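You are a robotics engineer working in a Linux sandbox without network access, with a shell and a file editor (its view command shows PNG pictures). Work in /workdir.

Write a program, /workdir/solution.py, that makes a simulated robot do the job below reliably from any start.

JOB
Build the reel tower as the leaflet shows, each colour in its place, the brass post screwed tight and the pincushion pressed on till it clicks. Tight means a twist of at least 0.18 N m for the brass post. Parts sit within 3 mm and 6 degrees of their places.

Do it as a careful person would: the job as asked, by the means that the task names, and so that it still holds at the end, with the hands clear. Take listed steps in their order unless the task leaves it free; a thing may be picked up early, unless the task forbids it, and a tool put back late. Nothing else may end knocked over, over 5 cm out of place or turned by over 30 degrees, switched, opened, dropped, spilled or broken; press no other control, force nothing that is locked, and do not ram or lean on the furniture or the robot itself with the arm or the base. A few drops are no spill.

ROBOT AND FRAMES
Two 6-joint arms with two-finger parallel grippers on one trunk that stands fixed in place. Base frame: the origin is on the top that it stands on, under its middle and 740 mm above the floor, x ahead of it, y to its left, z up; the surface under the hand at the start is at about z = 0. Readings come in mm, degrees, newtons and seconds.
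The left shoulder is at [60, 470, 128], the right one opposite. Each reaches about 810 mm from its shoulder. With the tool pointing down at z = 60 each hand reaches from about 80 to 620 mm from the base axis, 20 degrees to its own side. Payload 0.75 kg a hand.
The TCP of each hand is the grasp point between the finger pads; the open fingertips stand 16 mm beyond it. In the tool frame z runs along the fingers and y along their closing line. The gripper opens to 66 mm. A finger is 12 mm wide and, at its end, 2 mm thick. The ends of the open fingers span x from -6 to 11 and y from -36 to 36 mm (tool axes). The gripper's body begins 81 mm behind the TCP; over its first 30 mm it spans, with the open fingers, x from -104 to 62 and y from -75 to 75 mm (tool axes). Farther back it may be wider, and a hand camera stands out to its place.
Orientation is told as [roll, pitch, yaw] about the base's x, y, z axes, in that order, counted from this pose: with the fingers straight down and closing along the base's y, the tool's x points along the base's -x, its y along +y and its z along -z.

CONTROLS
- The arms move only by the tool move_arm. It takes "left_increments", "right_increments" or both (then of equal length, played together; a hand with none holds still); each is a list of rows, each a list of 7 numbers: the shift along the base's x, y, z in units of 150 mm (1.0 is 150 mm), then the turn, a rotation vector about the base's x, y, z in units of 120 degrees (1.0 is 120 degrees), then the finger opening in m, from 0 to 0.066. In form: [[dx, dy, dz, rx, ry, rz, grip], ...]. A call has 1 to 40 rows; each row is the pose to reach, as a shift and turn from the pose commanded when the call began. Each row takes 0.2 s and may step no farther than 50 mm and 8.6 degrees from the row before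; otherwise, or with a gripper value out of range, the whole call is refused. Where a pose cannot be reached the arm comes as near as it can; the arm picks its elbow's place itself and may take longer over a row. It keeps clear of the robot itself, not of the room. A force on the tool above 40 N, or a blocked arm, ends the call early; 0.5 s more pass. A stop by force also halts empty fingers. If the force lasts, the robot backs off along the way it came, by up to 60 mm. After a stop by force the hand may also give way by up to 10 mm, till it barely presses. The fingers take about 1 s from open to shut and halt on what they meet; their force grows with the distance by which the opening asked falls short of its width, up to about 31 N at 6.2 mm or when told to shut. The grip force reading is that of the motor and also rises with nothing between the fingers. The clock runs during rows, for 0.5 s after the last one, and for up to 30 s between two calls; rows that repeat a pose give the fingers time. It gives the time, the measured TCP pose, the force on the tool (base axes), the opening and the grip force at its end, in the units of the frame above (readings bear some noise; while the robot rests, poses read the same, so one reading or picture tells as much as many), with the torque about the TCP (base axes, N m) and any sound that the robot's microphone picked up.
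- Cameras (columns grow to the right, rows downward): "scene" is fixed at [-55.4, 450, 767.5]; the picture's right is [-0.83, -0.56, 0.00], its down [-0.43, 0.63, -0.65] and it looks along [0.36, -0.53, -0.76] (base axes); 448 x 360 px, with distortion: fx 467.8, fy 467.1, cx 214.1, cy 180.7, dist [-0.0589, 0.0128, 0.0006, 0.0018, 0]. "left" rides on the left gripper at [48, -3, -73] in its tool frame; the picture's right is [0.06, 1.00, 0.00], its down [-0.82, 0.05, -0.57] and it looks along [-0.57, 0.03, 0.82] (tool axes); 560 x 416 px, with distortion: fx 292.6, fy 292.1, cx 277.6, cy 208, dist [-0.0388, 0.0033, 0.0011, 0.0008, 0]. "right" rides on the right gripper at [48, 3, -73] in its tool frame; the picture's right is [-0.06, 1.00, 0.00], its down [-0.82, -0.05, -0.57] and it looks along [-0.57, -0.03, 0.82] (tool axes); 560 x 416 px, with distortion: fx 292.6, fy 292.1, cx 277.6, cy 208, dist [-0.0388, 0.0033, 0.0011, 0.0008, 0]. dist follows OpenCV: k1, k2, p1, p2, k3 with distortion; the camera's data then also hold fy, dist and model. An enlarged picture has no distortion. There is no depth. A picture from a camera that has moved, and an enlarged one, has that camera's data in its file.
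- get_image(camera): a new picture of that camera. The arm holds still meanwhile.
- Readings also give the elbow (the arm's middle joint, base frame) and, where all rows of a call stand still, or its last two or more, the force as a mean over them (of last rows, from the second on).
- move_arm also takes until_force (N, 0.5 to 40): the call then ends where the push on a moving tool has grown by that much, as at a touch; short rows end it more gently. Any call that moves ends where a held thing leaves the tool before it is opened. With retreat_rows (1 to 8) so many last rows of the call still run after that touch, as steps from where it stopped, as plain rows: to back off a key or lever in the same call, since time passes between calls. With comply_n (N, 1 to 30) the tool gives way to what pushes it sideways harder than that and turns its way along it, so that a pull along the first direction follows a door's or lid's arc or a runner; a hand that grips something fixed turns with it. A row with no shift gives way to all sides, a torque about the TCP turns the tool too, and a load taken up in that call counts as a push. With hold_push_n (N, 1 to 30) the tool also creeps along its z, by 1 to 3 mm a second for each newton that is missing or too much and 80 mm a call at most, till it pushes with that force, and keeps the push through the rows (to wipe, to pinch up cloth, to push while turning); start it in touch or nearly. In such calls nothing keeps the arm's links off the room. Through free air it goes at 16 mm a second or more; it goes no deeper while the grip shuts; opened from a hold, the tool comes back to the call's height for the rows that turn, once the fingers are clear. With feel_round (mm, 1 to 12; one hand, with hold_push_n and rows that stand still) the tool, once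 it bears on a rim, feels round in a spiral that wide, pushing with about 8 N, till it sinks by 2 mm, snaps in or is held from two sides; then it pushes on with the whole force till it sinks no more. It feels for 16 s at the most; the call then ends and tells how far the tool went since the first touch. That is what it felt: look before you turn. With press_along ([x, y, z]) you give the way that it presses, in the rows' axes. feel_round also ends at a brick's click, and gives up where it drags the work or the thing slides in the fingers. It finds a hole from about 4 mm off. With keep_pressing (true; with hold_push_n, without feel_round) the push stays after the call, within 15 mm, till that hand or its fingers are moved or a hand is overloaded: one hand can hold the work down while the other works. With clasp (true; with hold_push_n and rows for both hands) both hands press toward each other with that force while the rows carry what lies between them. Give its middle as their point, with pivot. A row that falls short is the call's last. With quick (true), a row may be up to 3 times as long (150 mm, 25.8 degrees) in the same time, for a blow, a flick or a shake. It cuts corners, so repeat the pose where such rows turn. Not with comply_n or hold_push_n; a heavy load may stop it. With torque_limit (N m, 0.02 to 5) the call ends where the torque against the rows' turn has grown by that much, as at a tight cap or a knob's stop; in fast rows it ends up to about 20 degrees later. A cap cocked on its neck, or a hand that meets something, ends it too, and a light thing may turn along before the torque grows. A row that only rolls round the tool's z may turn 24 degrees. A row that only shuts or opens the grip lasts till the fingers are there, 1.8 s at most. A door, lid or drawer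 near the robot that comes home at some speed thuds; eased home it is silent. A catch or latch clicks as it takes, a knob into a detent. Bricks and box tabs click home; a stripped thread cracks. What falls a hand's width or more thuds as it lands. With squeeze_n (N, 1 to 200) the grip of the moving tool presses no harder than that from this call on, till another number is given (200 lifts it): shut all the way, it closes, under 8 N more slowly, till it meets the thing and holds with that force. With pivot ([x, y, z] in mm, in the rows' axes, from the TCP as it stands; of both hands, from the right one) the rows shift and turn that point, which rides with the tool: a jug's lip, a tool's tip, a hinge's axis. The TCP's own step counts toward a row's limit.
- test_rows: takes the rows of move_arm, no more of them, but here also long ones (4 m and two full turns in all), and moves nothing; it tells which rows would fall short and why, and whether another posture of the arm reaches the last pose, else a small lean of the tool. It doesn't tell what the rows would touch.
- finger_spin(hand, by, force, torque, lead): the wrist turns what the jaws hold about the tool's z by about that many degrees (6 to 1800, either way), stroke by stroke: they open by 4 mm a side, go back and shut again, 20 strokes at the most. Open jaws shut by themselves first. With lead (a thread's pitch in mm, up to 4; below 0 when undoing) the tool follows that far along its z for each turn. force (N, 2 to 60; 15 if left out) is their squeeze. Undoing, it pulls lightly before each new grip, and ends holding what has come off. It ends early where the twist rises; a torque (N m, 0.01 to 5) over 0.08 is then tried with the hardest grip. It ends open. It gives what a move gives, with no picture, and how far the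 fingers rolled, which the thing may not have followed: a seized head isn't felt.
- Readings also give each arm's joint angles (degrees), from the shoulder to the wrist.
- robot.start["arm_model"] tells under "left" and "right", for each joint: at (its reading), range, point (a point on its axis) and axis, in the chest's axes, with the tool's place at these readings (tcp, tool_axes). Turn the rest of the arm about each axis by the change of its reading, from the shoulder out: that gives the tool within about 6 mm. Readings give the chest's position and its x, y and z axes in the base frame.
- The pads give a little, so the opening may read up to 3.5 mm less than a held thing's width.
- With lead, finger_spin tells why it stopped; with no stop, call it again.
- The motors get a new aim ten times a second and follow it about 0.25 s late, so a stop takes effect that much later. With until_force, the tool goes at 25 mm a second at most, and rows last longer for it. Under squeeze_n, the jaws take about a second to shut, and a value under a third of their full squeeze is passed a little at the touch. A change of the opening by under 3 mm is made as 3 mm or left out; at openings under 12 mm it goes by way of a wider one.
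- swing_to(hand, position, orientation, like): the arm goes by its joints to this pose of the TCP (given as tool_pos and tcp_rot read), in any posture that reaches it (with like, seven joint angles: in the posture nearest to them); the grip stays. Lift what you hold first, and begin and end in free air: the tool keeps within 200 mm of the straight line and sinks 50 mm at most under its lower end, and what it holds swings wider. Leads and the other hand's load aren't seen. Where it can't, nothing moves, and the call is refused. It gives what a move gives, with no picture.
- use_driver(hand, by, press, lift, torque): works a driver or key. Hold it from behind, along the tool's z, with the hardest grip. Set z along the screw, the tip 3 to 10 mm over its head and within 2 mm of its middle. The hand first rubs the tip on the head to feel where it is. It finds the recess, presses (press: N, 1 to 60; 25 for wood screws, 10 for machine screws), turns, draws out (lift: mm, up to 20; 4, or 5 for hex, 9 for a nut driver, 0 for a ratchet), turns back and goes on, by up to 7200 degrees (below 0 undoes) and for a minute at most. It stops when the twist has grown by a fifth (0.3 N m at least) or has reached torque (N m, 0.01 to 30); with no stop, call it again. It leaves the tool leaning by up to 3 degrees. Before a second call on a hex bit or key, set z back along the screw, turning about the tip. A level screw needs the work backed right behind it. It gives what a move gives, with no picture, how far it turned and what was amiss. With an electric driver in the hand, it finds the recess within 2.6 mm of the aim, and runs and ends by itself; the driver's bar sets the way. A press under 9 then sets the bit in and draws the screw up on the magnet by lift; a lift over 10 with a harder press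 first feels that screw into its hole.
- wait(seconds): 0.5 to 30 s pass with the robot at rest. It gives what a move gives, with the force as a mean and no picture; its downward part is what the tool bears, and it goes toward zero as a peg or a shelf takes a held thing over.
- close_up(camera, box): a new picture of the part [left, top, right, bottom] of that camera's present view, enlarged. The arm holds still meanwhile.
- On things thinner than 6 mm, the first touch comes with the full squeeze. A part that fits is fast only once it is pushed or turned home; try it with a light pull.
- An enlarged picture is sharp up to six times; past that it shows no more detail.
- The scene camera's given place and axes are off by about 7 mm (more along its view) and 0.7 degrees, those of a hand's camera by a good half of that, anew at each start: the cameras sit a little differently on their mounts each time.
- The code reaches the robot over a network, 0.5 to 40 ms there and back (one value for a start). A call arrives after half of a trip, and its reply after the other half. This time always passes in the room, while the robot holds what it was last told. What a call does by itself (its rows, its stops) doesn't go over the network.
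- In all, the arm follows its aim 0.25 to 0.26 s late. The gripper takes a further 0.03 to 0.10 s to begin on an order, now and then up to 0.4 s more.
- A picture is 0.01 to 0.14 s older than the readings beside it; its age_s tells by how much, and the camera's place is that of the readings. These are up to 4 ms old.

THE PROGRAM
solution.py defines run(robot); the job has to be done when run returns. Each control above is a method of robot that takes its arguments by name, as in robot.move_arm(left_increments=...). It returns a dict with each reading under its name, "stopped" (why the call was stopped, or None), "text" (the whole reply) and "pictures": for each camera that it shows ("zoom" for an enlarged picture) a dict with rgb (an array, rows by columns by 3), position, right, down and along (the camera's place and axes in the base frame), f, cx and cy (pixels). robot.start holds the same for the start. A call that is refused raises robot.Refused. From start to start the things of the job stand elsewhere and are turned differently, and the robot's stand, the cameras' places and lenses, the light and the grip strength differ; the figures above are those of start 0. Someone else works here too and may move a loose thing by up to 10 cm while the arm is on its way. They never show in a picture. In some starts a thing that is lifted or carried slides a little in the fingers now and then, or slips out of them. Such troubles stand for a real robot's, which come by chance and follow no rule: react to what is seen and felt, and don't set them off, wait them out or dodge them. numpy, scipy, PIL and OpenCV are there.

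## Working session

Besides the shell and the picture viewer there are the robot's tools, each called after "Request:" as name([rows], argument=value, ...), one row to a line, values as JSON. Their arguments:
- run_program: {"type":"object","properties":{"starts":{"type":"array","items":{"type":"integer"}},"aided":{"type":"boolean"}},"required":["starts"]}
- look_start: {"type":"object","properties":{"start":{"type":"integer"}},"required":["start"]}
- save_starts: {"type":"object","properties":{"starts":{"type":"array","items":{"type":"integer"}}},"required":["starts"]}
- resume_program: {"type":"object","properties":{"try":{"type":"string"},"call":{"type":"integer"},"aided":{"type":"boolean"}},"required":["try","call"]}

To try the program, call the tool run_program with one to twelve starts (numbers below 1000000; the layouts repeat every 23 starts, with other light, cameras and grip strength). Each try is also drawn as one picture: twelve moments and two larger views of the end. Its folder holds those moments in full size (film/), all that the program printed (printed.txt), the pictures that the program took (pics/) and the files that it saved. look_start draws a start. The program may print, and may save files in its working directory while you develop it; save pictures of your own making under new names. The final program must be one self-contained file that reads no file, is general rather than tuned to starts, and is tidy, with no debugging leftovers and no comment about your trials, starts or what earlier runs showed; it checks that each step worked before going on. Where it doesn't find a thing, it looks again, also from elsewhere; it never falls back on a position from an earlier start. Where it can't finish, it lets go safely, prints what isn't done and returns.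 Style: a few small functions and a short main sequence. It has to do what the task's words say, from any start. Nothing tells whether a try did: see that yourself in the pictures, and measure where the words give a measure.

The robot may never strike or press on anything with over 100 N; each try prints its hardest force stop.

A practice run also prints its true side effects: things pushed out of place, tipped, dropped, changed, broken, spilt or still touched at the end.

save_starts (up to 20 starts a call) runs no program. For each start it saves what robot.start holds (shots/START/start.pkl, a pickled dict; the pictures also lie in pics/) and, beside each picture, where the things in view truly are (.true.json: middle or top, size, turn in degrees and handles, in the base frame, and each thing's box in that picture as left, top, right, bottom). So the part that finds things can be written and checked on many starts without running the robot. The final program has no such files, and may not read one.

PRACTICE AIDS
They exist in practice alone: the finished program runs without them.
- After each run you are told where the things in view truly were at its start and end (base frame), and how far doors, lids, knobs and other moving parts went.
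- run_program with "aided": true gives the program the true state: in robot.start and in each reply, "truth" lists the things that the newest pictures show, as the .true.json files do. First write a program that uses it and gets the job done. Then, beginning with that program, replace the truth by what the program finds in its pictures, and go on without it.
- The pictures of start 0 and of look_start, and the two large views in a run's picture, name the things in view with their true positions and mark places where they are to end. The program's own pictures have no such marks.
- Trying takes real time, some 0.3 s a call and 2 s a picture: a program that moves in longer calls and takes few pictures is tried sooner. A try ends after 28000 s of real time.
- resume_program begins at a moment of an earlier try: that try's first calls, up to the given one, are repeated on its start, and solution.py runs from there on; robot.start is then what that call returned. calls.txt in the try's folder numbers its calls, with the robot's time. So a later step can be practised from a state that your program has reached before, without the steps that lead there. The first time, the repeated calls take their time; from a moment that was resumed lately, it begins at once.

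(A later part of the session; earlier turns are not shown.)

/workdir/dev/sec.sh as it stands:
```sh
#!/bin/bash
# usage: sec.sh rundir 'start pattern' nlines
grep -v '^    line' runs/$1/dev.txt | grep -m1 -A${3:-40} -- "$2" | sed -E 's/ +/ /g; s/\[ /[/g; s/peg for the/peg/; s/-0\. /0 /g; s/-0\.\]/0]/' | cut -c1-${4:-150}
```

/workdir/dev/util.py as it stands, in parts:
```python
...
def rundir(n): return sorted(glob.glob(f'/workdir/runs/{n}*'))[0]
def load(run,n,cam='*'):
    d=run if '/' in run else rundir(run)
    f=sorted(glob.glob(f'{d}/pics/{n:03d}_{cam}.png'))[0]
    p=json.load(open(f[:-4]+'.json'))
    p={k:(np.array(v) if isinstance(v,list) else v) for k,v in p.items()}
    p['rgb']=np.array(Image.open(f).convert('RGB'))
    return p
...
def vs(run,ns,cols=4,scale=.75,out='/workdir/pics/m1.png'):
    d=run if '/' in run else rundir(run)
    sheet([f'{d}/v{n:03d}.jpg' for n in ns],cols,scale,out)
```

View /workdir/pics/m1.png

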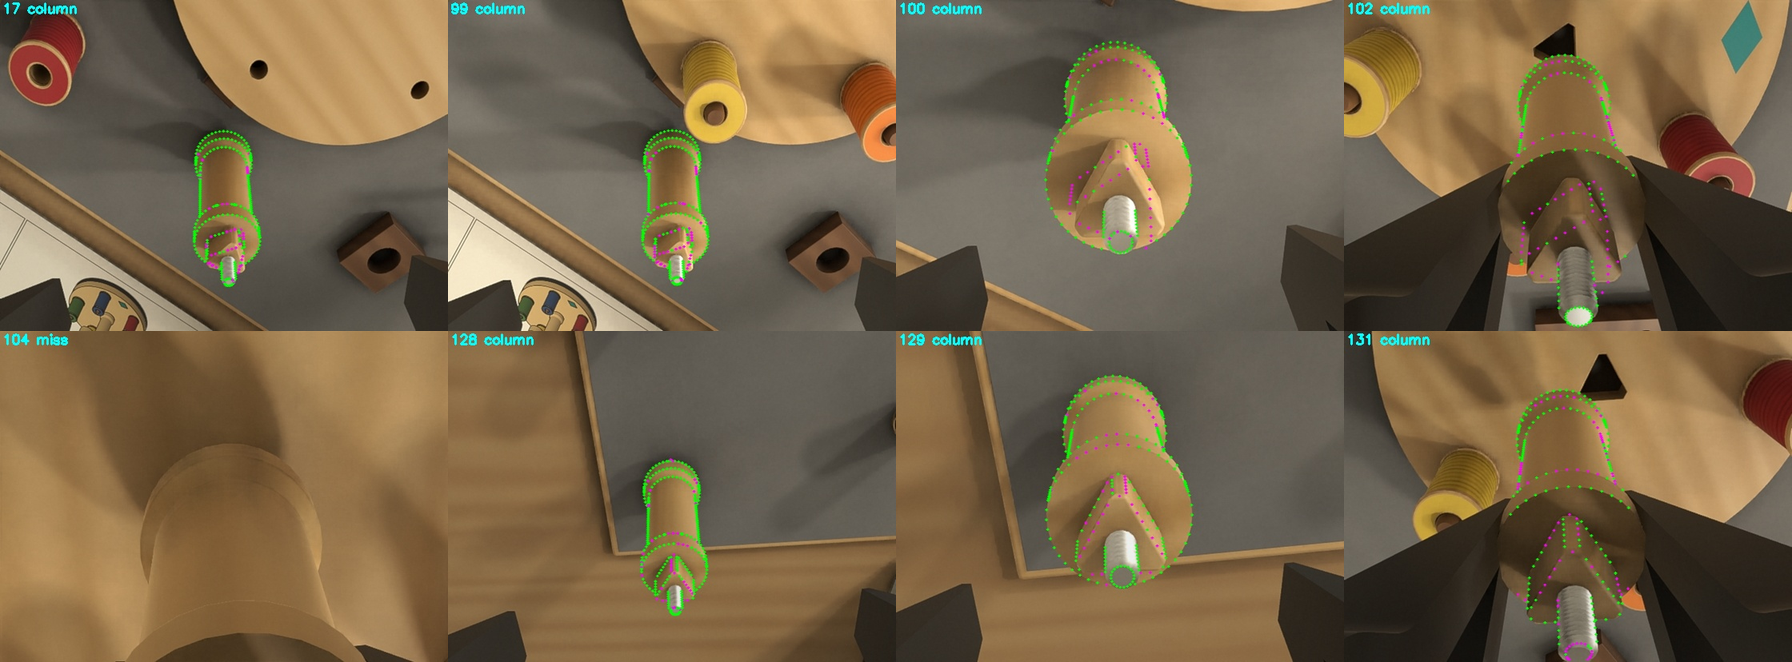

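```bash
cd /workdir && grep -n 'TROUBLE\|gone' runs/020_start2/dev.txt | cut -c1-100; dev/sec.sh 020_start2 '== yellow reel' 22 190;  dev/sec.sh 020_start2 '== brass post' 75 220
```

```text
137:TROUBLE the yellow reel is not where it was
244:TROUBLE the column does not go in
346:TROUBLE the brass post does not get tight
402:TROUBLE the brass post does not go in
428:gone pincushion
433:TROUBLE the right arm was stopped: stopped in row 7 (right hand): the force on the tool passed i
481:TROUBLE the right arm was stopped: stopped in row 8 (right hand): the force on the tool passed i
533:TROUBLE the fingers missed the brass post
541:TROUBLE the fingers missed the brass post
549:TROUBLE the fingers missed the brass post
557:TROUBLE the fingers missed the brass post
== yellow reel try 0 # 231 t 341.0 cpu 82
 v72,v73 inspect yellow reel 0.59 [1.2 0.5 1.2 -0.2 -0.2 0 ]
 plan yellow reel 0.2 right 0 [-2. 6. 120. 0. 55. -3.] [48. 27. 82. 1. 73. 3.] at [390. -481. 30.] [0. 0. 1.]
 v74 yellow reel 0.11 [-1.3 -5.2 1.1 0.9 -0.1 0 ]
TROUBLE the yellow reel is not where it was
== red reel try 0 # 236 t 347.3 cpu 83
 found yellow reel 0.58 [463. -433. 29.] [0 0.01 1. ]
 v75,v76 inspect red reel 0.77 [2.1 0.7 2.6 -0.2 -1.9 0 ]
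 plan red reel 0.2 right 0 [64. 38. 67. 1. 75. -12.] [64. 20. 93. 1. 68. 3.] at [290. 0 32.] [0 -0.01 1. ]
 v77 red reel 0.95 [-0.6 0.2 -0.7 -0.1 0.1 0. ]
 gripped # 247 t 362.1 F [-2.5, -3.4, 4.3] w 24.5 26.1 
 v78 foot 0.99 [-0.8 0.7 -1.3 0.1 0.1 0.1]
 v79 red reel 0.90 [-0.5 0.2 0.6 0.2 -0.1 -0.2]
 v80 peg red reel 0.93 [0.1 0.7 -0.2 0.3 -0.1 0 ]
 push 0 sunk 4.2 off [0.6 0.1 -4.2] # 254 t 368.0 F [0.1, -2.3, 0.7] w 24.5 26.1 
 home 0 left -0.9 # 255 t 370.0 F [0.0, 1.1, 2.9] w 24.5 26.1 
 v81 red reel 0.96 [0.1 -0.5 -1.6 0. -0.1 0 ]
== orange reel try 0 # 260 t 373.9 cpu 86
 v82,v83 inspect orange reel 0.78 [-0.2 1.6 -0.5 0 0.3 -0.6]
 plan orange reel 13.1 right 54 [104. -1. 148. -48. 52. -46.] [74. 49. 59. -45. 102. 122.] at [136. -240. 13.] [0.99 0.12 0 ]
 v84 orange reel 0.95 [-1. 0.2 -0.3 0 0.4 -0.1]
 gripped # 269 t 388.1 F [-0.7, -2.7, 2.4] w 24.2 26.1 
 v85 foot 0.96 [0.9 0.8 -2. 0.2 0 -0.1]
== brass post try 0 # 491 t 605.7 cpu 109
 v159,v160 inspect brass post 0.70 [-1.1 0.1 1.4 -0.1 -0.1 0.4]
 plan brass post 28.3 right -56 [28. 42. 68. 22. 91. -136.] [85. 12. 132. -42. 81. -29.] at [421. -183. 22.] [0.94 -0.34 0.07]
 v161 brass post 0.87 [-1.7 1.3 -1.1 0.3 0.7 -0.5]
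 gripped # 500 t 623.2 F [4.8, 2.5, -0.1] w 25.0 26.5 
 v162 brass post 0.84 [1.8 -2.1 -0.7 -3.1 -2.3 -0.2]
 home 2 left -1.3 # 507 t 632.2 F [-0.6, -0.1, 4.5] w 25.0 26.3 
 v163 brass post 0.92 [-1.3 -0.9 -0.5 0.3 0.1 0 ]
== brass post try 1 # 512 t 636.2 cpu 112
 v164,v165 inspect brass post 0.64 [1.3 1.5 -1.5 -0.3 0 0 ]
 plan brass post 0.1 right 0 [49. -11. 138. 1. 54. 0] [55. 13. 84. 1. 84. -7.] at [218. -288. 37.] [0. 0. 1.]
 v166 brass post 0.96 [-1.1 -0.3 0.1 0 0.1 0 ]
 gripped # 519 t 646.6 F [-2.0, -1.5, 4.7] w 25.0 26.2 
 v167 foot 1.00 [1.4 -0.1 -0.6 0 -0.1 0 ]
 v168 brass post 0.95 [0.2 -0.1 1.2 0.1 -0.2 0 ]
 v169 column 0.85 [-0.2 0.1 0. -0.2 -0.3 0. ]
 push 0 sunk 5.4 off [-0.6 0.9 -5.4] # 525 t 653.1 F [-0.9, -1.7, 0.4] w 25.0 26.4 
 spin # 527 t 720.8 F [1.2, 1.6, -0.1] w 66.0 0.1 {'fingers rolled': 700.0, 'strokes': 5}
 spin # 530 t 782.6 F [0.1, -0.3, -0.5] w 59.5 0.1 {'fingers rolled': 720.0, 'strokes': 5}
 spin # 533 t 852.0 F [-3.0, -4.2, -2.2] w 60.0 0.1 {'fingers rolled': 196.0, 'strokes': 6}
 spin # 536 t 899.3 F [-1.2, -1.6, -0.9] w 40.0 0.1 the twist at the wrist rose to the torque asked for {'fingers rolled': 246.0, 'strokes': 5}
 spin # 539 t 918.8 F [0.6, -0.7, -1.3] w 40.0 0.0 the twist at the wrist rose to the torque asked for {'fingers rolled': 127.0, 'strokes': 3}
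 spin # 542 t 939.7 F [-0.2, 1.7, 2.2] w 0.0 20.2 the grip shut on nothing {'fingers rolled': 46.0, 'strokes': 1}
 spin # 549 t 946.1 F [4.0, 7.4, 0.6] w 0.0 20.5 the jaws are shut, and hold nothing {'fingers rolled': 0.0, 'strokes': 0}
TROUBLE the brass post does not get tight
== brass post try 2 # 555 t 950.5 cpu 114
 v170,v171 inspect brass post 0.03 [-4.1 3.1 60.2 155.9 -85.1 -0.4]
 found brass post 0.73 [317. -125. 152.] [0.1 -0.06 0.99]
 v172,v173 inspect brass post 0.55 [0.3 0. 0.3 -0.4 0.2 0.1]
 plan brass post 1.2 right 0 [50. 15. 82. 7. 86. 78.] [55. 13. 84. 0. 84. -6.] at [318. -125. 152.] [0.1 -0.05 0.99]
 v174 brass post 0.89 [-0.7 -1. -0.2 0.6 -0.1 -0.3]
 gripped # 571 t 978.1 F [-2.8, -3.0, 0.5] w 25.0 26.4 
 v175 foot 0.76 [1.1 -0.2 -0.5 0 -0.1 -0.1]
 v176 brass post 0.91 [0. 0.8 1.2 1. 0.3 0. ]
 v177 column 0.32 [0.2 0.2 0. -0.8 0.8 0 ]
 push 0 sunk 1.9 off [0. 0.4 -1.9] # 577 t 985.6 F [-3.4, -3.9, 2.6] w 25.0 26.3 
 push 8 sunk 1.9 off [0.1 0.4 -1.9] # 578 t 986.7 F [-0.2, -1.8, 5.5] w 25.0 25.5 
 v 178
 v179 foot 0.78 [0.1 0 0 0 0 0 ]
 v180 brass post 0.92 [0.1 0.1 0.1 0.2 -0.1 0. ]
 v181 column 0.38 [0.2 0. 0. -0.1 0.5 0 ]
 push 0 sunk 1.8 off [0.5 0.9 -1.8] # 590 t 994.5 F [-0.4, -2.1, 6.9] w 25.0 26.2 
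 push 8 sunk 1.8 off [0.7 1.2 -1.8] # 591 t 995.6 F [0.3, 0.7, 7.6] w 25.0 26.5 
 v 182
 v183 foot 0.84 [-0.4 -0.1 0.3 0 0. 0 ]
 v184 brass post 0.88 [0. 0 0. 0 0 0.]
 v185 column 0.34 [0.3 -0.1 0. 0.2 1.1 -0.1]
 push 0 sunk 2.3 off [0.2 0.5 -2.3] # 598 t 999.7 F [-4.2, -3.5, 3.3] w 25.0 26.0 
 push 8 sunk 2.4 off [0.3 0.7 -2.4] # 599 t 1000.9 F [-2.0, -3.8, 5.6] w 25.0 26.4 
 v 186
 v187 foot 0.72 [0. 0. -0.5 0 0 0 ]
 v188 brass post 0.94 [-0.1 -0.2 0 -0.3 0.2 0. ]
 v189 column 0.20 [0.1 0.1 0. -0.3 0.3 0. ]
 push 0 sunk 1.6 off [0.3 0.1 -1.6] # 606 t 1005.4 F [-2.6, -4.6, 4.0] w 25.0 25.9 
 push 8 sunk 1.7 off [0.4 0.2 -1.7] # 607 t 1006.6 F [-1.8, -4.1, 6.2] w 25.0 26.1 
 v 190
 v191 foot 0.76 [0.1 -0.2 0.4 0 0 0 ]
 v192 brass post 0.91 [0. 0. 0 0. 0 0]
 v193 column 0.18 [0.1 0 0. 0.1 0.3 0 ]
 push 0 sunk 2.2 off [-0.2 -0.1 -2.2] # 614 t 1010.8 F [-2.8, -4.7, 5.0] w 25.0 25.4 
 push 8 sunk 2.2 off [0. 0.1 -2.2] # 615 t 1011.9 F [-1.1, -3.4, 4.8] w 25.0 26.5 
 v 194
 v195 foot 0.73 [0.1 0.3 -0.3 0. 0 0 ]
 v196 brass post 0.94 [-0.1 -0.2 0. -0.3 0.1 0. ]
 v197 column 0.14 [0.1 -0.1 0 0.5 0.3 -0.1]
 push 0 sunk 1.6 off [0.6 0.5 -1.6] # 623 t 1017.0 F [-2.5, -3.9, 2.8] w 25.0 25.8 
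 push 8 sunk 1.7 off [0.8 0.9 -1.7] # 624 t 1018.1 F [1.0, 1.2, 8.8] w 25.0 26.7 
 v 198
TROUBLE the brass post does not go in
 v199 brass post 0.25 [0.7 -0.5 0.5 -1.1 -0.1 -0.1]
 v200 brass post 0.25 [1.9 -1.5 1.4 -2.2 -1.4 -0.1]
 v201 brass post 0.20 [-4.4 0. -1.2 0.9 3.1 -0.3]
 v202 brass post 0.28 [3.4 -1.7 1.9 -3. -3.4 -0.2]
 v203 brass post 0.34 [3.7 1.6 3.1 2.2 -4. 0.7]
 v204 brass post 0.34 [3.9 -0.2 1.6 1.3 -2.2 0.7]
 v205 brass post 0.33 [3.4 0.3 -0.7 0.8 -2.7 0.3]
```

View /workdir/runs/020_start2/film.png

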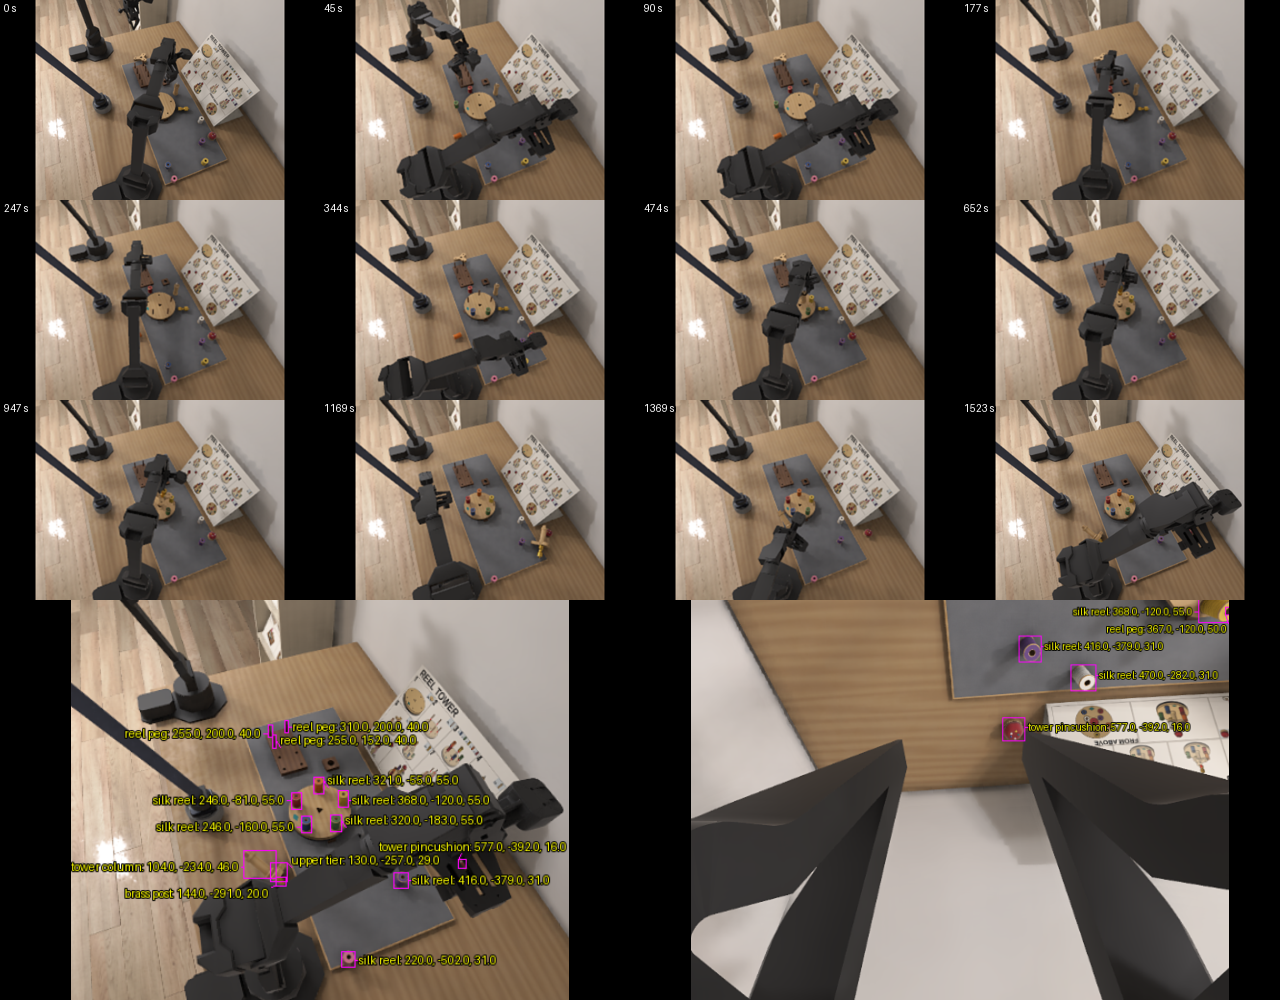

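```bash
cd /workdir && python3 - <<'EOF'
import sys; sys.path.insert(0,'dev')
from util import *
for run,a,b in(('020_start2',524,550),('020_start0',467,484)):
    log=pickle.load(open(rundir(run)+'/log.pkl','rb'))
    for l in log[a:b]:
        r=l['res']
        if 'right_tool_pos' in r: print(l['n'],l['name'][:6],r['clock'],r['right_tool_pos'],r['right_tcp_rot'],r['right_joint angles'][-1],'F',r['right_contact_force'],'T',r['right_wrist_torque'],r['right_grip_width'],r.get('fingers rolled',''),round(l['dt']))
    print(log[a+15]['res']['text'][:600])
EOF
ls runs/020_start2/film | head -30
```

```text
524 move_a 652.0 [300.8, -122.1, 183.3] [0.5, 1.3, 61.5] -6.4 F [3.5, 5.3, 0.3] T [-0.08, 0.12, 0.05] 25.0  2
525 move_a 653.1 [301.3, -120.7, 174.6] [0.6, 2.4, 61.5] -6.4 F [-0.9, -1.7, 0.4] T [-0.1, 0.08, -0.01] 25.0  2
526 move_a 653.8 [301.5, -120.5, 174.5] [0.6, 2.3, 61.5] -6.4 F [-0.1, 0.6, -1.7] T [0.03, 0.05, -0.03] 25.0  2
527 finger 720.8 [301.3, -122.3, 172.3] [-1.5, -1.6, -96.7] 151.6 F [1.2, 1.6, -0.1] T [0.09, -0.08, 0.03] 66.0 700.0 105
528 swing_ 721.6 [301.2, -122.5, 172.4] [-1.5, -1.6, -96.7] 151.6 F [-0.6, -0.2, -0.7] T [0.07, -0.07, 0.02] 66.0  2
529 move_a 722.3 [301.1, -120.5, 173.0] [-1.5, -2.0, -96.7] 151.8 F [-2.7, -5.0, -2.5] T [0.13, -0.05, 0.0] 66.0  1
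530 finger 782.6 [301.2, -116.8, 176.5] [-1.4, -2.1, -97.8] 153.3 F [0.1, -0.3, -0.5] T [0.03, -0.11, 0.0] 59.5 720.0 129
531 swing_ 783.4 [301.2, -116.8, 176.5] [-1.4, -2.1, -97.8] 153.3 F [1.7, 2.2, 0.5] T [-0.08, 0.12, 0.02] 59.5  2
532 move_a 784.1 [300.5, -120.7, 176.7] [-1.4, -2.0, -97.8] 153.1 F [5.2, 6.3, 1.5] T [-0.13, 0.07, 0.01] 59.5  1
533 finger 852.0 [299.0, -119.7, 170.2] [-0.6, -1.9, -95.3] 151.2 F [-3.0, -4.2, -2.2] T [0.09, -0.11, -0.03] 60.0 196.0 151
534 swing_ 852.7 [299.3, -119.2, 170.1] [-0.5, -1.7, -95.3] 151.2 F [2.4, 3.7, 1.6] T [-0.05, 0.13, 0.02] 60.0  2
535 move_a 853.4 [301.3, -121.3, 170.2] [-1.4, -2.1, -95.3] 150.5 F [-3.5, -5.8, -1.5] T [0.04, -0.07, 0.0] 60.0  1
536 finger 899.3 [301.8, -121.3, 170.7] [1.3, 2.5, 76.3] -21.2 F [-1.2, -1.6, -0.9] T [0.07, -0.12, 0.04] 40.0 246.0 103
537 swing_ 900.0 [301.9, -121.2, 170.8] [1.3, 2.5, 76.3] -21.2 F [2.2, 3.0, 0.8] T [-0.06, 0.08, -0.01] 40.0  1
538 move_a 900.8 [301.7, -120.8, 170.7] [1.3, 2.4, 76.3] -21.2 F [4.2, 5.4, 0.8] T [-0.09, 0.07, 0.01] 40.0  1
539 finger 918.8 [301.0, -117.3, 173.4] [-1.8, -0.3, -35.6] 91.3 F [0.6, -0.7, -1.3] T [0.12, 0.0, -0.04] 40.0 127.0 51
540 swing_ 919.5 [301.0, -117.3, 173.4] [-1.8, -0.3, -35.6] 91.3 F [2.3, 2.3, 0.6] T [-0.07, 0.11, -0.01] 40.0  1
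541 move_a 920.2 [300.7, -120.6, 173.1] [-2.6, 0.2, -35.6] 90.8 F [4.0, 5.9, 0.4] T [0.06, -0.08, -0.04] 40.0  1
542 finger 939.7 [298.9, -119.2, 174.0] [-2.2, 0.4, -34.2] 89.7 F [-0.2, 1.7, 2.2] T [-0.16, 0.03, -0.03] 0.0 46.0 51
543 swing_ 940.4 [298.6, -119.2, 174.0] [-2.2, 0.4, -34.2] 89.7 F [1.2, 2.1, 0.1] T [-0.09, 0.11, 0.01] 0.0  2
544 move_a 941.2 [299.4, -118.8, 174.3] [-2.5, 0.3, -33.9] 89.4 F [-3.5, -4.6, -1.7] T [0.15, -0.02, -0.04] 0.0  2
545 move_a 941.9 [299.1, -119.7, 174.2] [-2.3, 0.3, -33.6] 89.1 F [3.0, 6.2, 1.1] T [-0.13, 0.02, 0.0] 0.0  2
546 move_a 942.6 [299.2, -119.7, 174.3] [-2.3, 0.5, -34.0] 89.3 F [-3.9, -3.5, -1.6] T [0.0, -0.07, -0.01] 0.0  2
547 move_a 943.4 [299.5, -119.6, 174.5] [-2.6, 0.5, -34.0] 89.3 F [-3.8, -3.2, -1.3] T [0.03, 0.03, -0.03] 0.0  2
548 move_a 944.1 [299.8, -120.7, 174.2] [-2.2, 0.3, -34.0] 89.3 F [3.4, 6.3, 1.4] T [-0.06, 0.09, -0.01] 0.0  2
549 finger 946.1 [299.6, -121.1, 174.2] [-2.2, 0.3, -34.0] 89.3 F [4.0, 7.4, 0.6] T [-0.08, 0.11, 0.02] 0.0 0.0 6
clock: 918.8
left_tool_pos: [312.1, 470.0, 384.2]
left_tcp_rot: [0.0, -10.5, -0.1]
left_contact_force: [0.2, 0.4, -0.2]
left_mean force: [-0.15, -0.01, 0.03]
left_wrist_torque: [0.02, 0.01, 0.0]
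left_grip_width: 65.5
left_finger_force: 0.2
left_joint angles: [0.0, -19.5, 0.0, 79.6, 0.0, 109.5, -0.2]
left_elbow: [15.9, 469.9, 431.0]
right_tool_pos: [301.0, -117.3, 173.4]
right_tcp_rot: [-1.8, -0.3, -35.6]
right_contact_force: [0.6, -0.7, -1.3]
right_mean force: [-0.02, -0.24, -0.54]
right_wrist_torque: [0.12, 0.0, -0.04]
right_grip_width: 40.0
right_finger_force: 0.0
right_joint angles: [55.8, 
467 move_a 620.7 [296.9, -117.1, 184.9] [1.6, -0.9, 60.6] -5.4 F [1.1, 1.2, -1.1] T [0.05, 0.06, -0.02] 25.0  1
468 move_a 621.8 [297.6, -116.1, 174.4] [1.7, 0.5, 60.5] -5.4 F [-1.1, -3.2, -1.2] T [0.0, 0.08, 0.0] 25.0  1
469 move_a 622.6 [297.6, -116.1, 174.4] [1.7, 0.5, 60.5] -5.4 F [0.0, 0.3, -1.3] T [0.07, -0.01, 0.02] 25.0  1
470 finger 713.6 [301.0, -114.3, 172.2] [-2.3, 0.9, -98.7] 153.0 F [3.0, 3.3, 0.9] T [-0.06, -0.05, 0.01] 65.5 631.0 147
471 swing_ 714.4 [301.0, -114.4, 172.2] [-2.3, 0.9, -98.7] 153.0 F [1.5, 1.6, 0.4] T [-0.08, 0.09, 0.03] 65.5  1
472 move_a 715.1 [297.8, -116.4, 172.1] [-1.7, 0.3, -98.6] 153.7 F [3.8, 6.2, 1.1] T [0.15, -0.05, -0.03] 65.5  1
473 finger 776.5 [297.5, -115.6, 172.6] [-1.5, 0.3, -104.5] 159.8 F [-0.8, -2.2, -0.7] T [0.02, -0.05, 0.02] 59.3 240.0 118
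474 swing_ 777.3 [297.8, -115.2, 172.6] [-1.5, 0.5, -104.6] 159.8 F [3.4, 4.6, 2.1] T [-0.08, 0.11, 0.02] 59.3  2
475 move_a 778.0 [297.0, -115.8, 172.1] [-1.7, 0.2, -104.5] 159.7 F [-3.9, -4.5, -2.4] T [0.1, -0.16, -0.02] 59.3  1
476 finger 846.8 [297.9, -115.0, 171.8] [2.0, 0.1, 78.7] -23.6 F [0.2, 1.0, 0.8] T [-0.09, 0.0, 0.03] 60.2 720.0 178
477 swing_ 847.5 [297.9, -115.0, 171.9] [2.0, 0.1, 78.7] -23.6 F [1.7, 2.4, -0.3] T [-0.1, 0.08, 0.02] 60.2  2
478 move_a 848.3 [297.6, -116.0, 172.3] [1.8, 0.1, 78.7] -23.6 F [4.3, 7.3, 2.1] T [-0.1, 0.12, 0.01] 60.2  1
479 finger 878.8 [296.8, -114.1, 171.7] [0.4, 0.7, 3.1] 52.7 F [-0.2, -1.0, -1.3] T [0.04, -0.08, -0.01] 40.1 192.0 85
480 swing_ 879.5 [296.8, -114.1, 171.7] [0.4, 0.7, 3.1] 52.7 F [1.4, 1.8, 0.9] T [-0.08, 0.11, 0.01] 40.1  1
481 move_a 880.3 [297.5, -116.5, 171.3] [0.4, 1.7, 3.1] 52.1 F [-3.6, -4.8, -2.1] T [0.12, -0.12, 0.01] 40.1  1
482 finger 896.4 [298.1, -115.7, 171.6] [-1.5, 1.4, -59.6] 114.6 F [-0.4, -0.5, 0.0] T [-0.15, 0.0, -0.01] 39.4 61.0 52
483 swing_ 897.2 [298.4, -115.3, 171.6] [-1.4, 1.4, -59.6] 114.6 F [3.6, 4.2, 2.4] T [-0.06, 0.12, 0.02] 39.4  1
clock: 896.4
left_tool_pos: [310.6, 470.4, 385.4]
left_tcp_rot: [0.0, -10.5, 0.0]
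left_contact_force: [-0.3, 0.3, 0.4]
left_mean force: [0.19, -0.22, 0.24]
left_wrist_torque: [-0.02, -0.02, -0.01]
left_grip_width: 43.4
left_finger_force: 0.1
left_joint angles: [-0.1, -19.6, 0.0, 79.3, 0.0, 109.9, -0.2]
left_elbow: [14.9, 470.0, 431.1]
right_tool_pos: [298.1, -115.7, 171.6]
right_tcp_rot: [-1.5, 1.4, -59.6]
right_contact_force: [-0.4, -0.5, 0.0]
right_mean force: [-0.44, -0.59, -0.31]
right_wrist_torque: [-0.15, 0.0, -0.01]
right_grip_width: 39.4
right_finger_force: 0.1
right_joint angles: [55.
00_0s.png
01_45s.png
02_90s.png
03_177s.png
04_247s.png
05_344s.png
06_474s.png
07_652s.png
08_947s.png
09_1169s.png
10_1369s.png
11_1523s.png
```

```bash
cd /workdir && python3 -c "
import sys; sys.path.insert(0,'dev')
from util import *
vs('020_start2',[168,169,170,171,173,174,177,178],4,.8)"; cat dev/exp5.py dev/exp6.py | head -60
```

```text
def fit_part(B,part,seat,arms=None,grips=None):
    plans=[(*B.best_grip(arm,part,seat.frame,grips or part.kind.grips),arm) for arm in arms or B.arms]
    c,grip,goal,arm=min(plans,key=lambda p:p[0])
    out('==',part.name,arm.side,round(c,1),None if grip is None else (round(angle_between(grip[:3,2],-Z)*np.sign(.01-grip[2,0])),arm.joints_for(part.frame@grip).round(),arm.joints_for(goal@grip).round()))
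    for o in B.arms:
        if o is not arm and abs(o.joints-PARKED).max()>10: B.travel(o,o.tool_at(PARKED))
    take(B,arm,part,grip)
    goal=enter(B,arm,seat,goal);push_home(arm,goal);let_go(arm);part.frame=goal
    t=arm.tool;arm.glide(shifted(t,-25*t[:3,2]))
    refit(B,part,[arm.look(part.corners)],[1,1,3,1.5,1.5,3],(6,2,1));checkpoint(B)
def body(robot):
    B=Bench(robot);a,b=B.arms;W=start0(B)
    for arm in(a,b): arm.follow(arm.joint_path(arm.joints,PARKED))
    F=W['foot'].frame
    calib(a,F,[(-120,75,230),(-120,55,230),(-170,65,230),(-70,65,230),(180,85,260),(-90,85,200),(60,80,260)]);B.travel(a,a.tool_at(PARKED))
    calib(b,F,[(110,45,230),(140,50,280),(80,50,280),(100,55,340),(125,45,220)])
    checkpoint(B)
    pegs={4:'peg3',3:'peg2',0:'peg7',2:'peg6',1:'peg1'}
    for h,n in pegs.items(): fit_part(B,W[n],Seat(B.foot,pose(FOOT_HOLES[h]-14*Z),14))
    for h,n in enumerate(['yellow','orange','red','blue','green']): fit_part(B,W[n],Seat(W[pegs[h]],pose(14*Z),48))
    fit_part(B,W['column'],Seat(B.foot,pose(-13*Z),13))
    fit_part(B,W['tier'],Seat(W['column'],pose(88*Z),13.5,13.5))
    for o in B.arms: B.travel(o,o.tool_at(PARKED))
def body(robot):
    B,W=resume(robot,'/workdir/runs/015_start0/ck348.pkl',360);a,b=B.arms;post=W['post'];a.held=None;a.opening=45
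    a.glide(shifted(a.tool,40*Z),push=0)
    tier=W['tier'];tier.frame=spun(tier.frame,-120*round(bearing(tier.frame[:3,0])/120));out(tier.frame)
    pegs={2:'peg0',0:'peg4',1:'peg5'}
    for h,n in pegs.items(): fit_part(B,W[n],Seat(tier,pose(TIER_HOLES[h]+3*Z),11))
    for h,n in enumerate(['pink','purple','white']): fit_part(B,W[n],Seat(W[pegs[h]],pose(11*Z),51))
    part=W['cushion'];seat=Seat(post,pose(52*Z),8)
    c,grip,goal=B.best_grip(a,part,seat.frame,CUSHION.grips);out(c,grip)
    park_others(B,a);take(B,a,part,grip)
    goal=enter(B,a,Seat(post,pose(-140*Z),200),shifted(goal,-192*Z));goal=shifted(goal,192*Z);checkpoint(B)
    for push in (0,5,10,15,20,25,30):
        a.glide(shifted(goal,-Z)@inverse(a.in_hand),7,push=push)
        say(a,f'push {push} left {(a.tool@a.in_hand)[:3,3]-goal[:3,3]}')
        if 'click' in a.reply['text']: out(a.reply['text']);break
    let_go(a);part.frame=goal
    t=a.tool;a.glide(shifted(t,-25*t[:3,2]))
    refit(B,part,[a.look(part.corners)],[1,1,3,1.5,1.5,3],(6,2,1));checkpoint(B)
    park_others(B,None)
```

View /workdir/pics/m1.png

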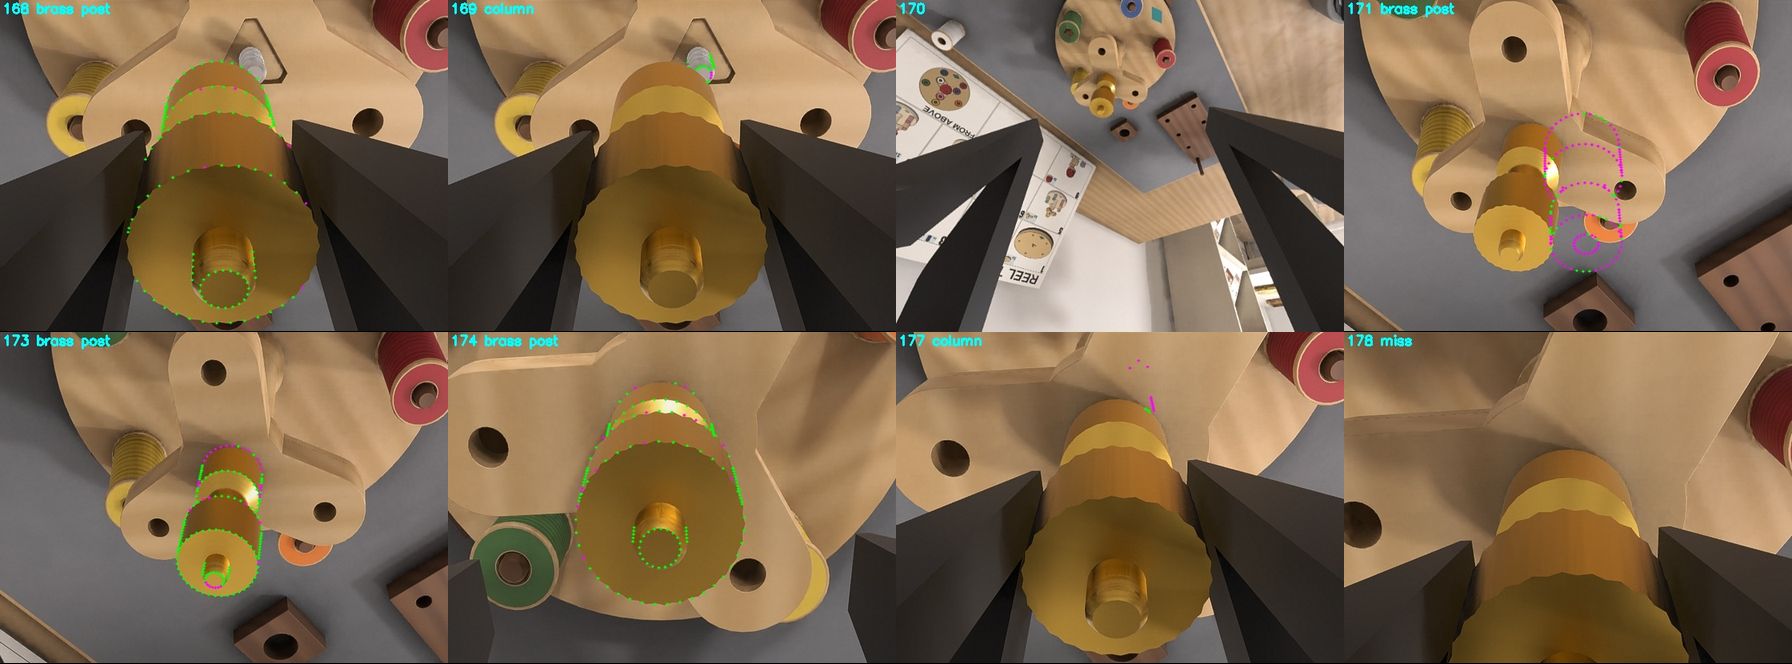

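```bash
cd /workdir && ls runs; for r in 014 015 016; do echo "--- $r"; cut -c1-230 runs/${r}_start0/dev.txt 2>/dev/null | grep -v '^    line' | tail -22; done; tail -25 runs/016_start0/solution.py 2>/dev/null | cut -c1-200
```

```text
002_start1
004_start0
005_start0
006_start0
007_start0
007_start1
007_start2
007_start3
008_start3
009_start0
010_start0
011_start0
012_start0
013_start0
014_start0
015_start0
016_start0
017_start0
018_start10
019_start12
019_start13
019_start15
019_start16
019_start18
019_start2
019_start20
019_start22
019_start5
019_start6
019_start7
019_start9
020_start0
020_start2
020_start7
020_start9
--- 014
left_mean force: [0.24, 0.16, 0.01]
left_wrist_torque: [-0.05, -0.01, 0.02]
left_grip_width: 43.4
left_finger_force: 0.1
left_joint angles: [-0.4, -19.8, 0.0, 79.5, 0.0, 109.7, -0.4]
left_elbow: [15.1, 470.1, 430.9]
right_tool_pos: [298.1, -114.4, 172.3]
right_tcp_rot: [2.4, 0.5, 61.9]
right_contact_force: [-1.1, -2.5, -0.6]
right_mean force: [-1.81, -2.98, -1.12]
right_wrist_torque: [0.01, -0.06, -0.01]
right_grip_width: 39.4
right_finger_force: 0.2
right_joint angles: [55.1, 14.4, 0.0, 81.7, 2.3, 84.7, -7.0]
right_elbow: [136.0, -361.1, 404.1]
chest position: [-0.0, 0.2, 128.0]
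chest axes: [[1.0, 0.0, 0.0], [0.0, 1.0, 0.0], [0.0, 0.0, 1.0]]
fingers rolled: 720.0
strokes: 6 [[  -0.47   -0.88   -0.02  300.85]
 [  -0.88    0.47   -0.02 -117.66]
 [   0.03    0.01   -1.    172.47]
 [   0.      0.      0.      1.  ]]
--- 015
   v1 post 0.87 [ 0.4 -0.8 -0.7  0.4  0.5 -0. ]
[ 300.87 -121.22  122.42]
   spin # 346 t 618.5 F [-1.8, -3.4, -1.4] w 59.5 0.1  {'fingers rolled': 950.0, 'strokes': 6}
[[   0.09    1.     -0.02  299.  ]
 [   1.     -0.09   -0.03 -116.04]
 [  -0.03   -0.02   -1.    169.74]
 [   0.      0.      0.      1.  ]] [0.13, -0.14, 0.03]
   v2 post 0.86 [-0.8 -0.3 -2.2  0.2 -0.3 -0. ]
[ 300.07 -121.52  120.23]
.1]
right_contact_force: [-1.8, -3.4, -1.4]
right_mean force: [-2.36, -3.46, -2.41]
right_wrist_torque: [0.13, -0.14, 0.03]
right_grip_width: 59.5
right_finger_force: 0.1
right_joint angles: [55.6, 15.0, 0.0, 81.4, 2.0, 85.0, 150.4]
right_elbow: [136.0, -359.0, 402.0]
chest position: [-0.0, 0.2, 128.0]
chest axes: [[1.0, 0.0, 0.0], [0.0, 1.0, 0.0], [0.0, 0.0, 1.0]]
fingers rolled: 950.0
strokes: 6
checkpoint 348
--- 016
left_tcp_rot: [0.1, -10.6, 0.0]
left_contact_force: [0.1, 0.5, 0.1]
left_mean force: [-0.06, 0.24, 0.01]
left_wrist_torque: [0.0, 0.0, 0.04]
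left_grip_width: 43.4
left_finger_force: 0.2
left_joint angles: [-0.3, -19.8, 0.0, 79.5, 0.0, 109.7, -0.3]
left_elbow: [15.0, 469.9, 430.0]
right_tool_pos: [296.9, -118.7, 167.2]
right_tcp_rot: [1.7, -1.2, 54.0]
right_contact_force: [0.4, -0.1, -1.6]
right_mean force: [-0.2, -0.42, -0.66]
right_wrist_torque: [0.04, -0.06, 0.0]
right_grip_width: 39.4
right_finger_force: 0.2
right_joint angles: [55.2, 12.4, 0.0, 85.5, 1.7, 80.9, 0.9]
right_elbow: [129.9, -369.1, 407.9]
chest position: [-0.0, 0.2, 128.0]
chest axes: [[1.0, 0.0, 0.0], [0.0, 1.0, 0.0], [0.0, 0.0, 1.0]]
fingers rolled: 47.0
strokes: 2
stopped: the twist at the wrist rose to the torque asked for
    finally: robot.save();pickle.dump(FOLLOWS,open('follows.pkl','wb'))
def park_others(B,arm):
    for o in B.arms:
        if o is not arm and abs(o.joints-PARKED).max()>10: B.travel(o,o.tool_at(PARKED))
def resume(robot,path,n=None):
    B,W,_=restore(robot,path);robot.n=n or robot.n
    for a in B.arms:
        if a.side+'_tool_pos' in robot.start: a.take_readings(robot.start,np.array(robot.start[a.side+'_joint angles'])[[0,1,3,4,5,6]])
        a.aim=None
    return B,W
def body(robot):
    B,W=resume(robot,'/workdir/runs/015_start0/ck348.pkl',346);a,b=B.arms;post=W['post'];a.held=None
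    out(robot.start['text'])
    shot(a.look())
    a.opening=45
    c,grip,goal=B.best_grip(a,post,post.frame,[tilted(43*Z)@inverse(pose([0,0,4]))])
    q=a.joints.copy();q[5]=-60;a.follow(a.joint_path(a.joints,q))
    t=a.tool;a.glide(pose(moved(post.frame,47*Z),axes(-Z,t[:3,1])),within=1.5)
    a.grip(0,squeeze_n=200);say(a,'grip');out(a.reply['right_wrist_torque'],a.joints)
    for k in range(16):
        r=a.send([np.r_[0,0,0,2*a.aim[:3,2]]]*3);out(k,r['right_wrist_torque'],a.joints,r['right_contact_force'],r['stopped'],[k for k in r if not k.startswith(('left','right','chest'))])
        if abs(r['right_wrist_torque'][2])>.3: break
    shot(a.look())
    a.relax();a.grip(45);shot(a.look())
    r=a.call('finger_spin',hand='right',by=360,force=15,torque=.25,lead=1.0);say(a,'spin');out(r['text'])
```

```bash
cd /workdir && head -22 runs/016_start0/printed.txt | cut -c1-200; python3 - <<'EOF'
import sys; sys.path.insert(0,'dev')
from util import *
log=pickle.load(open(rundir('016')+'/log.pkl','rb'))
for l in log[:40]:
    r=l['res']
    if 'right_tool_pos' in r: print(l['n'],l['name'][:6],r['clock'],r['right_tool_pos'],r['right_tcp_rot'],r['right_joint angles'][-1],'T',r['right_wrist_torque'],r['right_grip_width'],r['right_finger_force'],r.get('fingers rolled',''))
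EOF
grep -n 'spin' runs/014_start0/dev.txt runs/014_start0/printed.txt | cut -c1-200
```

```text
0 start 618.5 [296.1, -112.7, 169.5] [-2.4, -0.3, -95.1] 150.4 T [0.09, -0.13, 0.03] 59.5 0.2 950.0
348 swing_ 619.4 [295.9, -113.0, 169.7] [-2.5, -0.4, -95.1] 150.4 T [0.08, -0.11, 0.03] 59.5 0.1 
349 move_a 624.0 [296.5, -112.8, 169.9] [1.2, 2.0, 32.2] 23.2 T [0.05, 0.01, -0.02] 45.4 0.1 
350 move_a 627.2 [296.6, -112.9, 170.0] [2.1, -0.9, 115.0] -59.7 T [-0.05, 0.06, 0.01] 45.4 0.1 
351 move_a 627.9 [297.9, -118.6, 167.4] [0.1, -2.0, 115.1] -60.3 T [-0.11, 0.04, 0.01] 45.4 0.1 
352 move_a 629.0 [297.7, -118.9, 167.2] [0.1, -2.0, 115.1] -60.3 T [0.14, -0.07, -0.01] 25.2 30.9 
353 move_a 630.2 [297.8, -119.1, 167.3] [0.1, -2.0, 113.9] -59.1 T [0.18, -0.08, 0.1] 25.2 31.2 
354 move_a 631.3 [297.6, -119.5, 167.1] [0.1, -2.0, 112.7] -57.9 T [0.08, 0.01, 0.27] 25.0 30.7 
355 move_a 632.5 [297.5, -119.6, 167.1] [0.1, -2.0, 111.5] -56.7 T [-0.17, 0.0, 0.32] 25.0 30.9 
357 move_a 633.3 [297.4, -119.6, 167.1] [0.1, -2.0, 112.0] -57.2 T [-0.08, 0.08, 0.16] 25.0 30.8 
358 move_a 634.4 [297.4, -119.6, 167.1] [0.1, -2.0, 111.5] -56.7 T [-0.05, 0.11, 0.01] 45.1 0.1 
360 finger 650.2 [296.9, -118.7, 167.2] [1.7, -1.2, 54.0] 0.9 T [0.04, -0.06, 0.0] 39.4 0.2 47.0
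runs/014_start0/dev.txt:31:   spin # 344 t 540.4 F [-1.1, -2.5, -0.6] w 39.4 0.2  {'fingers rolled': 720.0, 'strokes': 6}
```

```bash
cd /workdir && dev/sec.sh 020_start9 '== blue reel' 12 220; echo; dev/sec.sh 020_start7 '== peg for the yellow' 75 190
```

```text
== blue reel try 0 # 207 t 321.0 cpu 76
TROUBLE the right arm was stopped: stopped in row 15 (right hand): the arm was blocked (upper arm on something outside); the commanded pose is now the measured one
== yellow reel try 0 # 208 t 324.7 cpu 76
 v64,v65 inspect yellow reel 0.49 [0.7 0.2 0.3 0 -0.2 0 ]
 plan yellow reel 0.4 right 0 [11. -2. 132. -3. 49. 5.] [56. 44. 52. -3. 86. 6.] at [339. -423. 22.] [-0.03 0. 1. ]
 v66 yellow reel 0.86 [0 0.2 -1.3 -0.3 1.1 0 ]
 gripped # 216 t 334.2 F [2.8, -0.3, 2.9] w 24.8 22.7 {'hardest press of base, trunk or arm so far': '197 N', 'stops so far': 1}
 v67 foot 0.98 [0.8 1. -0.4 0 0 0. ]
 v68 yellow reel 0.72 [0.1 -0.3 1. -0.8 1.2 0.1]
 v69 peg yellow reel 0.69 [0.2 0.5 -0.1 0.1 0 0. ]
 push 0 sunk 5.1 off [-0.4 0.7 -5.1] # 222 t 341.4 F [-0.5, -0.4, 2.5] w 24.8 22.5 {'hardest press of base, trunk or arm so far': '197 N', 'stops so far': 1}
 home 0 left -0.1 # 223 t 343.3 F [1.9, 2.0, 2.0] w 24.8 22.6 {'hardest press of base, trunk or arm so far': '197 N', 'stops so far': 1}
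 v70 yellow reel 0.90 [-0.6 0.6 -2.3 0. 0.4 0. ]

== peg yellow reel try 0 # 186 t 258.9 cpu 71
 v60,v61 inspect peg yellow reel 0.56 [0.1 4.2 -3.5 -1.1 0.5 0. ]
 plan peg yellow reel 4.9 left 24 [59. 26. 90. -18. 83. 139.] [61. 42. 58. -2. 57. 0.] at [312. 155. 36.] [0.01 0.02 1. ]
 v62 peg yellow reel 0.93 [1.4 0.4 -0.1 -0.1 -0.1 0. ]
 gripped # 197 t 278.0 F [-1.7, 2.7, 1.3] w 6.7 33.0 
 v63 foot 0.96 [1.9 -1.7 -1.3 0.1 -0.1 -0.1]
 v64 peg yellow reel 0.78 [-0.2 0 -0.1 -2.6 0.4 -0.9]
 v65 foot 0.97 [0.1 -0.1 0. 0. 0. 0. ]
 push 0 sunk 4.9 off [0.4 -0.2 -4.9] # 205 t 288.3 F [-2.9, 6.0, 1.3] w 6.7 32.8 
 home 0 left 8.9 # 206 t 289.4 F [3.9, -7.4, 2.8] w 6.5 32.9 
 home 5 left 9.0 # 207 t 290.3 F [-1.0, 2.8, 11.5] w 6.5 32.8 
 home 10 left 8.8 # 208 t 291.2 F [3.3, -4.7, 14.7] w 6.5 33.2 
 v66 peg yellow reel 0.16 [0.3 0.5 0.5 -0.2 0 0. ]
TROUBLE the peg yellow reel is not seen where it was put
== peg red reel try 0 # 213 t 295.1 cpu 73
 v67,v68 inspect peg red reel 0.32 [1.1 -1.3 -0.3 0.5 0.3 0. ]
 plan peg red reel 0.2 left 0 [58. 12. 108. -2. 62. -1.] [70. 41. 57. -2. 84. -6.] at [258. 150. 39.] [0.01 -0.01 1. ]
 v69 peg red reel 0.64 [-0.5 1.1 1.2 0 0 0 ]
 gripped # 221 t 304.3 F [-1.7, 3.6, 0.3] w 6.7 33.1 
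 v70 foot 0.72 [-0.3 -0.6 -1.4 0.1 0.1 0. ]
 v71 peg red reel 0.97 [-0.6 -0.2 -3.6 1.8 0.7 0.1]
 v72 foot 0.73 [0.3 -0.1 -0.1 0. 0. 0. ]
 push 0 sunk 2.8 off [0.2 0.8 -2.8] # 230 t 313.0 F [-0.1, -1.0, 2.0] w 6.7 33.2 
 push 8 sunk 4.2 off [0.1 1.5 -4.2] # 231 t 314.1 F [-0.2, -0.7, 8.2] w 6.7 32.7 
 home 0 left 9.2 # 232 t 315.1 F [1.8, -5.5, 15.7] w 6.7 33.0 
 home 5 left 9.1 # 233 t 316.0 F [2.1, -3.4, 15.1] w 6.7 32.7 
 home 10 left 9.2 # 234 t 316.9 F [-0.9, 3.5, 10.9] w 6.7 33.2 
 v73 peg red reel 0.41 [1.2 -0.1 1.6 0.6 -4.4 -0.1]
TROUBLE the peg red reel is not seen where it was put
== peg orange reel try 0 # 239 t 320.8 cpu 74
 v74,v75 inspect peg orange reel 0.44 [0.9 -0.6 -1.8 0.8 0.9 0. ]
 plan peg orange reel 0.2 left 0 [47. 12. 108. -2. 63. 2.] [61. 44. 52. -2. 86. 1.] at [314. 198. 38.] [0.01 -0.01 1. ]
 v76 peg orange reel 0.76 [-0.8 0.8 0.1 0.3 0.3 0 ]
 gripped # 246 t 329.2 F [1.9, -2.2, 5.4] w 6.5 32.9 
 v77 foot 0.75 [0.4 -0.1 -1.4 0.2 -0.1 0 ]
 v78 peg orange reel 0.93 [0.9 -1. -0.9 0.7 0.5 -0.1]
 v79 foot 0.80 [0.1 0.1 0.1 0. 0. 0. ]
 push 0 sunk 3.8 off [-1.1 1.2 -3.8] # 254 t 337.4 F [0.6, 0.3, 3.2] w 6.5 32.9 
 home 0 left -0.1 # 255 t 338.3 F [0.8, -1.8, 3.4] w 6.5 32.7 
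 v80 peg orange reel 0.79 [0.2 -0.9 -1.1 0.1 0.3 0. ]
== peg yellow reel try 1 # 260 t 342.2 cpu 75
 v81,v82 inspect peg yellow reel 0.25 [6.2 -0.7 -0.4 1.1 -11.3 -0.8]
 found peg yellow reel 0.55 [374. -103. 38.] [-0.18 0.98 0.01]
 v83,v84 inspect peg yellow reel 0.62 [1.6 2. -2.5 0.4 0.1 0.9]
 plan peg yellow reel 99.4 right -90 [41. 50. 52. 16. 104. 122.] [49. 8. 122. 0. 49. -31.] at [375. -101. 36.] [-0.2 0.98 0.02]
 v85 peg yellow reel 0.88 [-2.7 -4.1 -1.3 0.1 0. -1.6]
 gripped # 281 t 399.3 F [4.4, 4.6, -0.1] w 6.5 32.7 
 v86 peg yellow reel 1.00 [0. 0.8 -1.4 1. -0.1 0.1]
 home 2 left 0.5 # 288 t 410.1 F [-1.5, -2.2, 8.9] w 6.5 33.1 
 v87 peg yellow reel 0.55 [-1.7 0.1 -1.7 0.1 0 0 ]
== peg red reel try 1 # 293 t 413.9 cpu 159
 v88,v89 inspect peg red reel 0.01 [-1.7 0. -0.4 0.9 1.3 0 ]
 found peg red reel 0.64 [243. -63. 49.] [0.04 0.96 -0.27]
 v90,v91 inspect peg red reel 0.24 [0 2.4 -4.6 1.2 -0.2 -0.6]
 found peg red reel 0.72 [245. -60. 37.] [0.01 0.99 -0.1 ]
 v92,v93 inspect peg red reel 0.86 [2.2 1.4 -7.5 6.9 0.1 1.7]
 plan peg red reel inf
TROUBLE no hand can get at the peg red reel
== peg yellow reel try 2 # 314 t 438.0 cpu 192
 v94,v95 inspect peg yellow reel 0.60 [-0.1 -0.2 -1.4 2.3 -0.3 1.1]
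 plan peg yellow reel 24.3 right 54 [23. -1. 149. 76. 33. 57.] [71. 26. 102. -67. 55. 117.] at [272. -242. 9.] [-0.12 -0.99 -0.04]
 v96 peg yellow reel 0.92 [-1.2 -2.2 1.9 -1. 0.2 -1.3]
 gripped # 326 t 482.4 F [-0.7, -3.3, 15.0] w 6.3 33.0 
 v97 foot 0.98 [1.6 -0.1 -0.6 0. 0. 0 ]
 v98 peg yellow reel 0.75 [-0.8 5. 0.8 2.6 2. 3.4]
 v99 foot 1.00 [0.3 0.1 0. 0. 0. 0. ]
 push 0 sunk 1.5 off [0.7 -0.5 -1.5] # 337 t 495.6 F [0.3, -0.2, 4.0] w 6.3 33.2 
 push 8 sunk 4.1 off [0.7 -0.7 -4.1] # 338 t 496.7 F [2.1, -0.1, 2.4] w 6.3 32.6 
 home 0 left 1.4 # 339 t 497.7 F [-1.0, 1.2, 5.0] w 6.7 33.6 
 v100 peg yellow reel 0.98 [0.9 -0.3 -0.3 0.3 1.4 0 ]
== peg red reel try 2 # 344 t 501.5 cpu 197
 v101,v102 inspect peg red reel 0.86 [0.1 0. -0.1 0.3 0. 0. ]
 plan peg red reel inf
TROUBLE no hand can get at the peg red reel
== peg red reel try 3 # 347 t 506.0 cpu 221
 v103,v104 inspect peg red reel 0.85 [0.2 0.1 0 0. 0 0.1]
```

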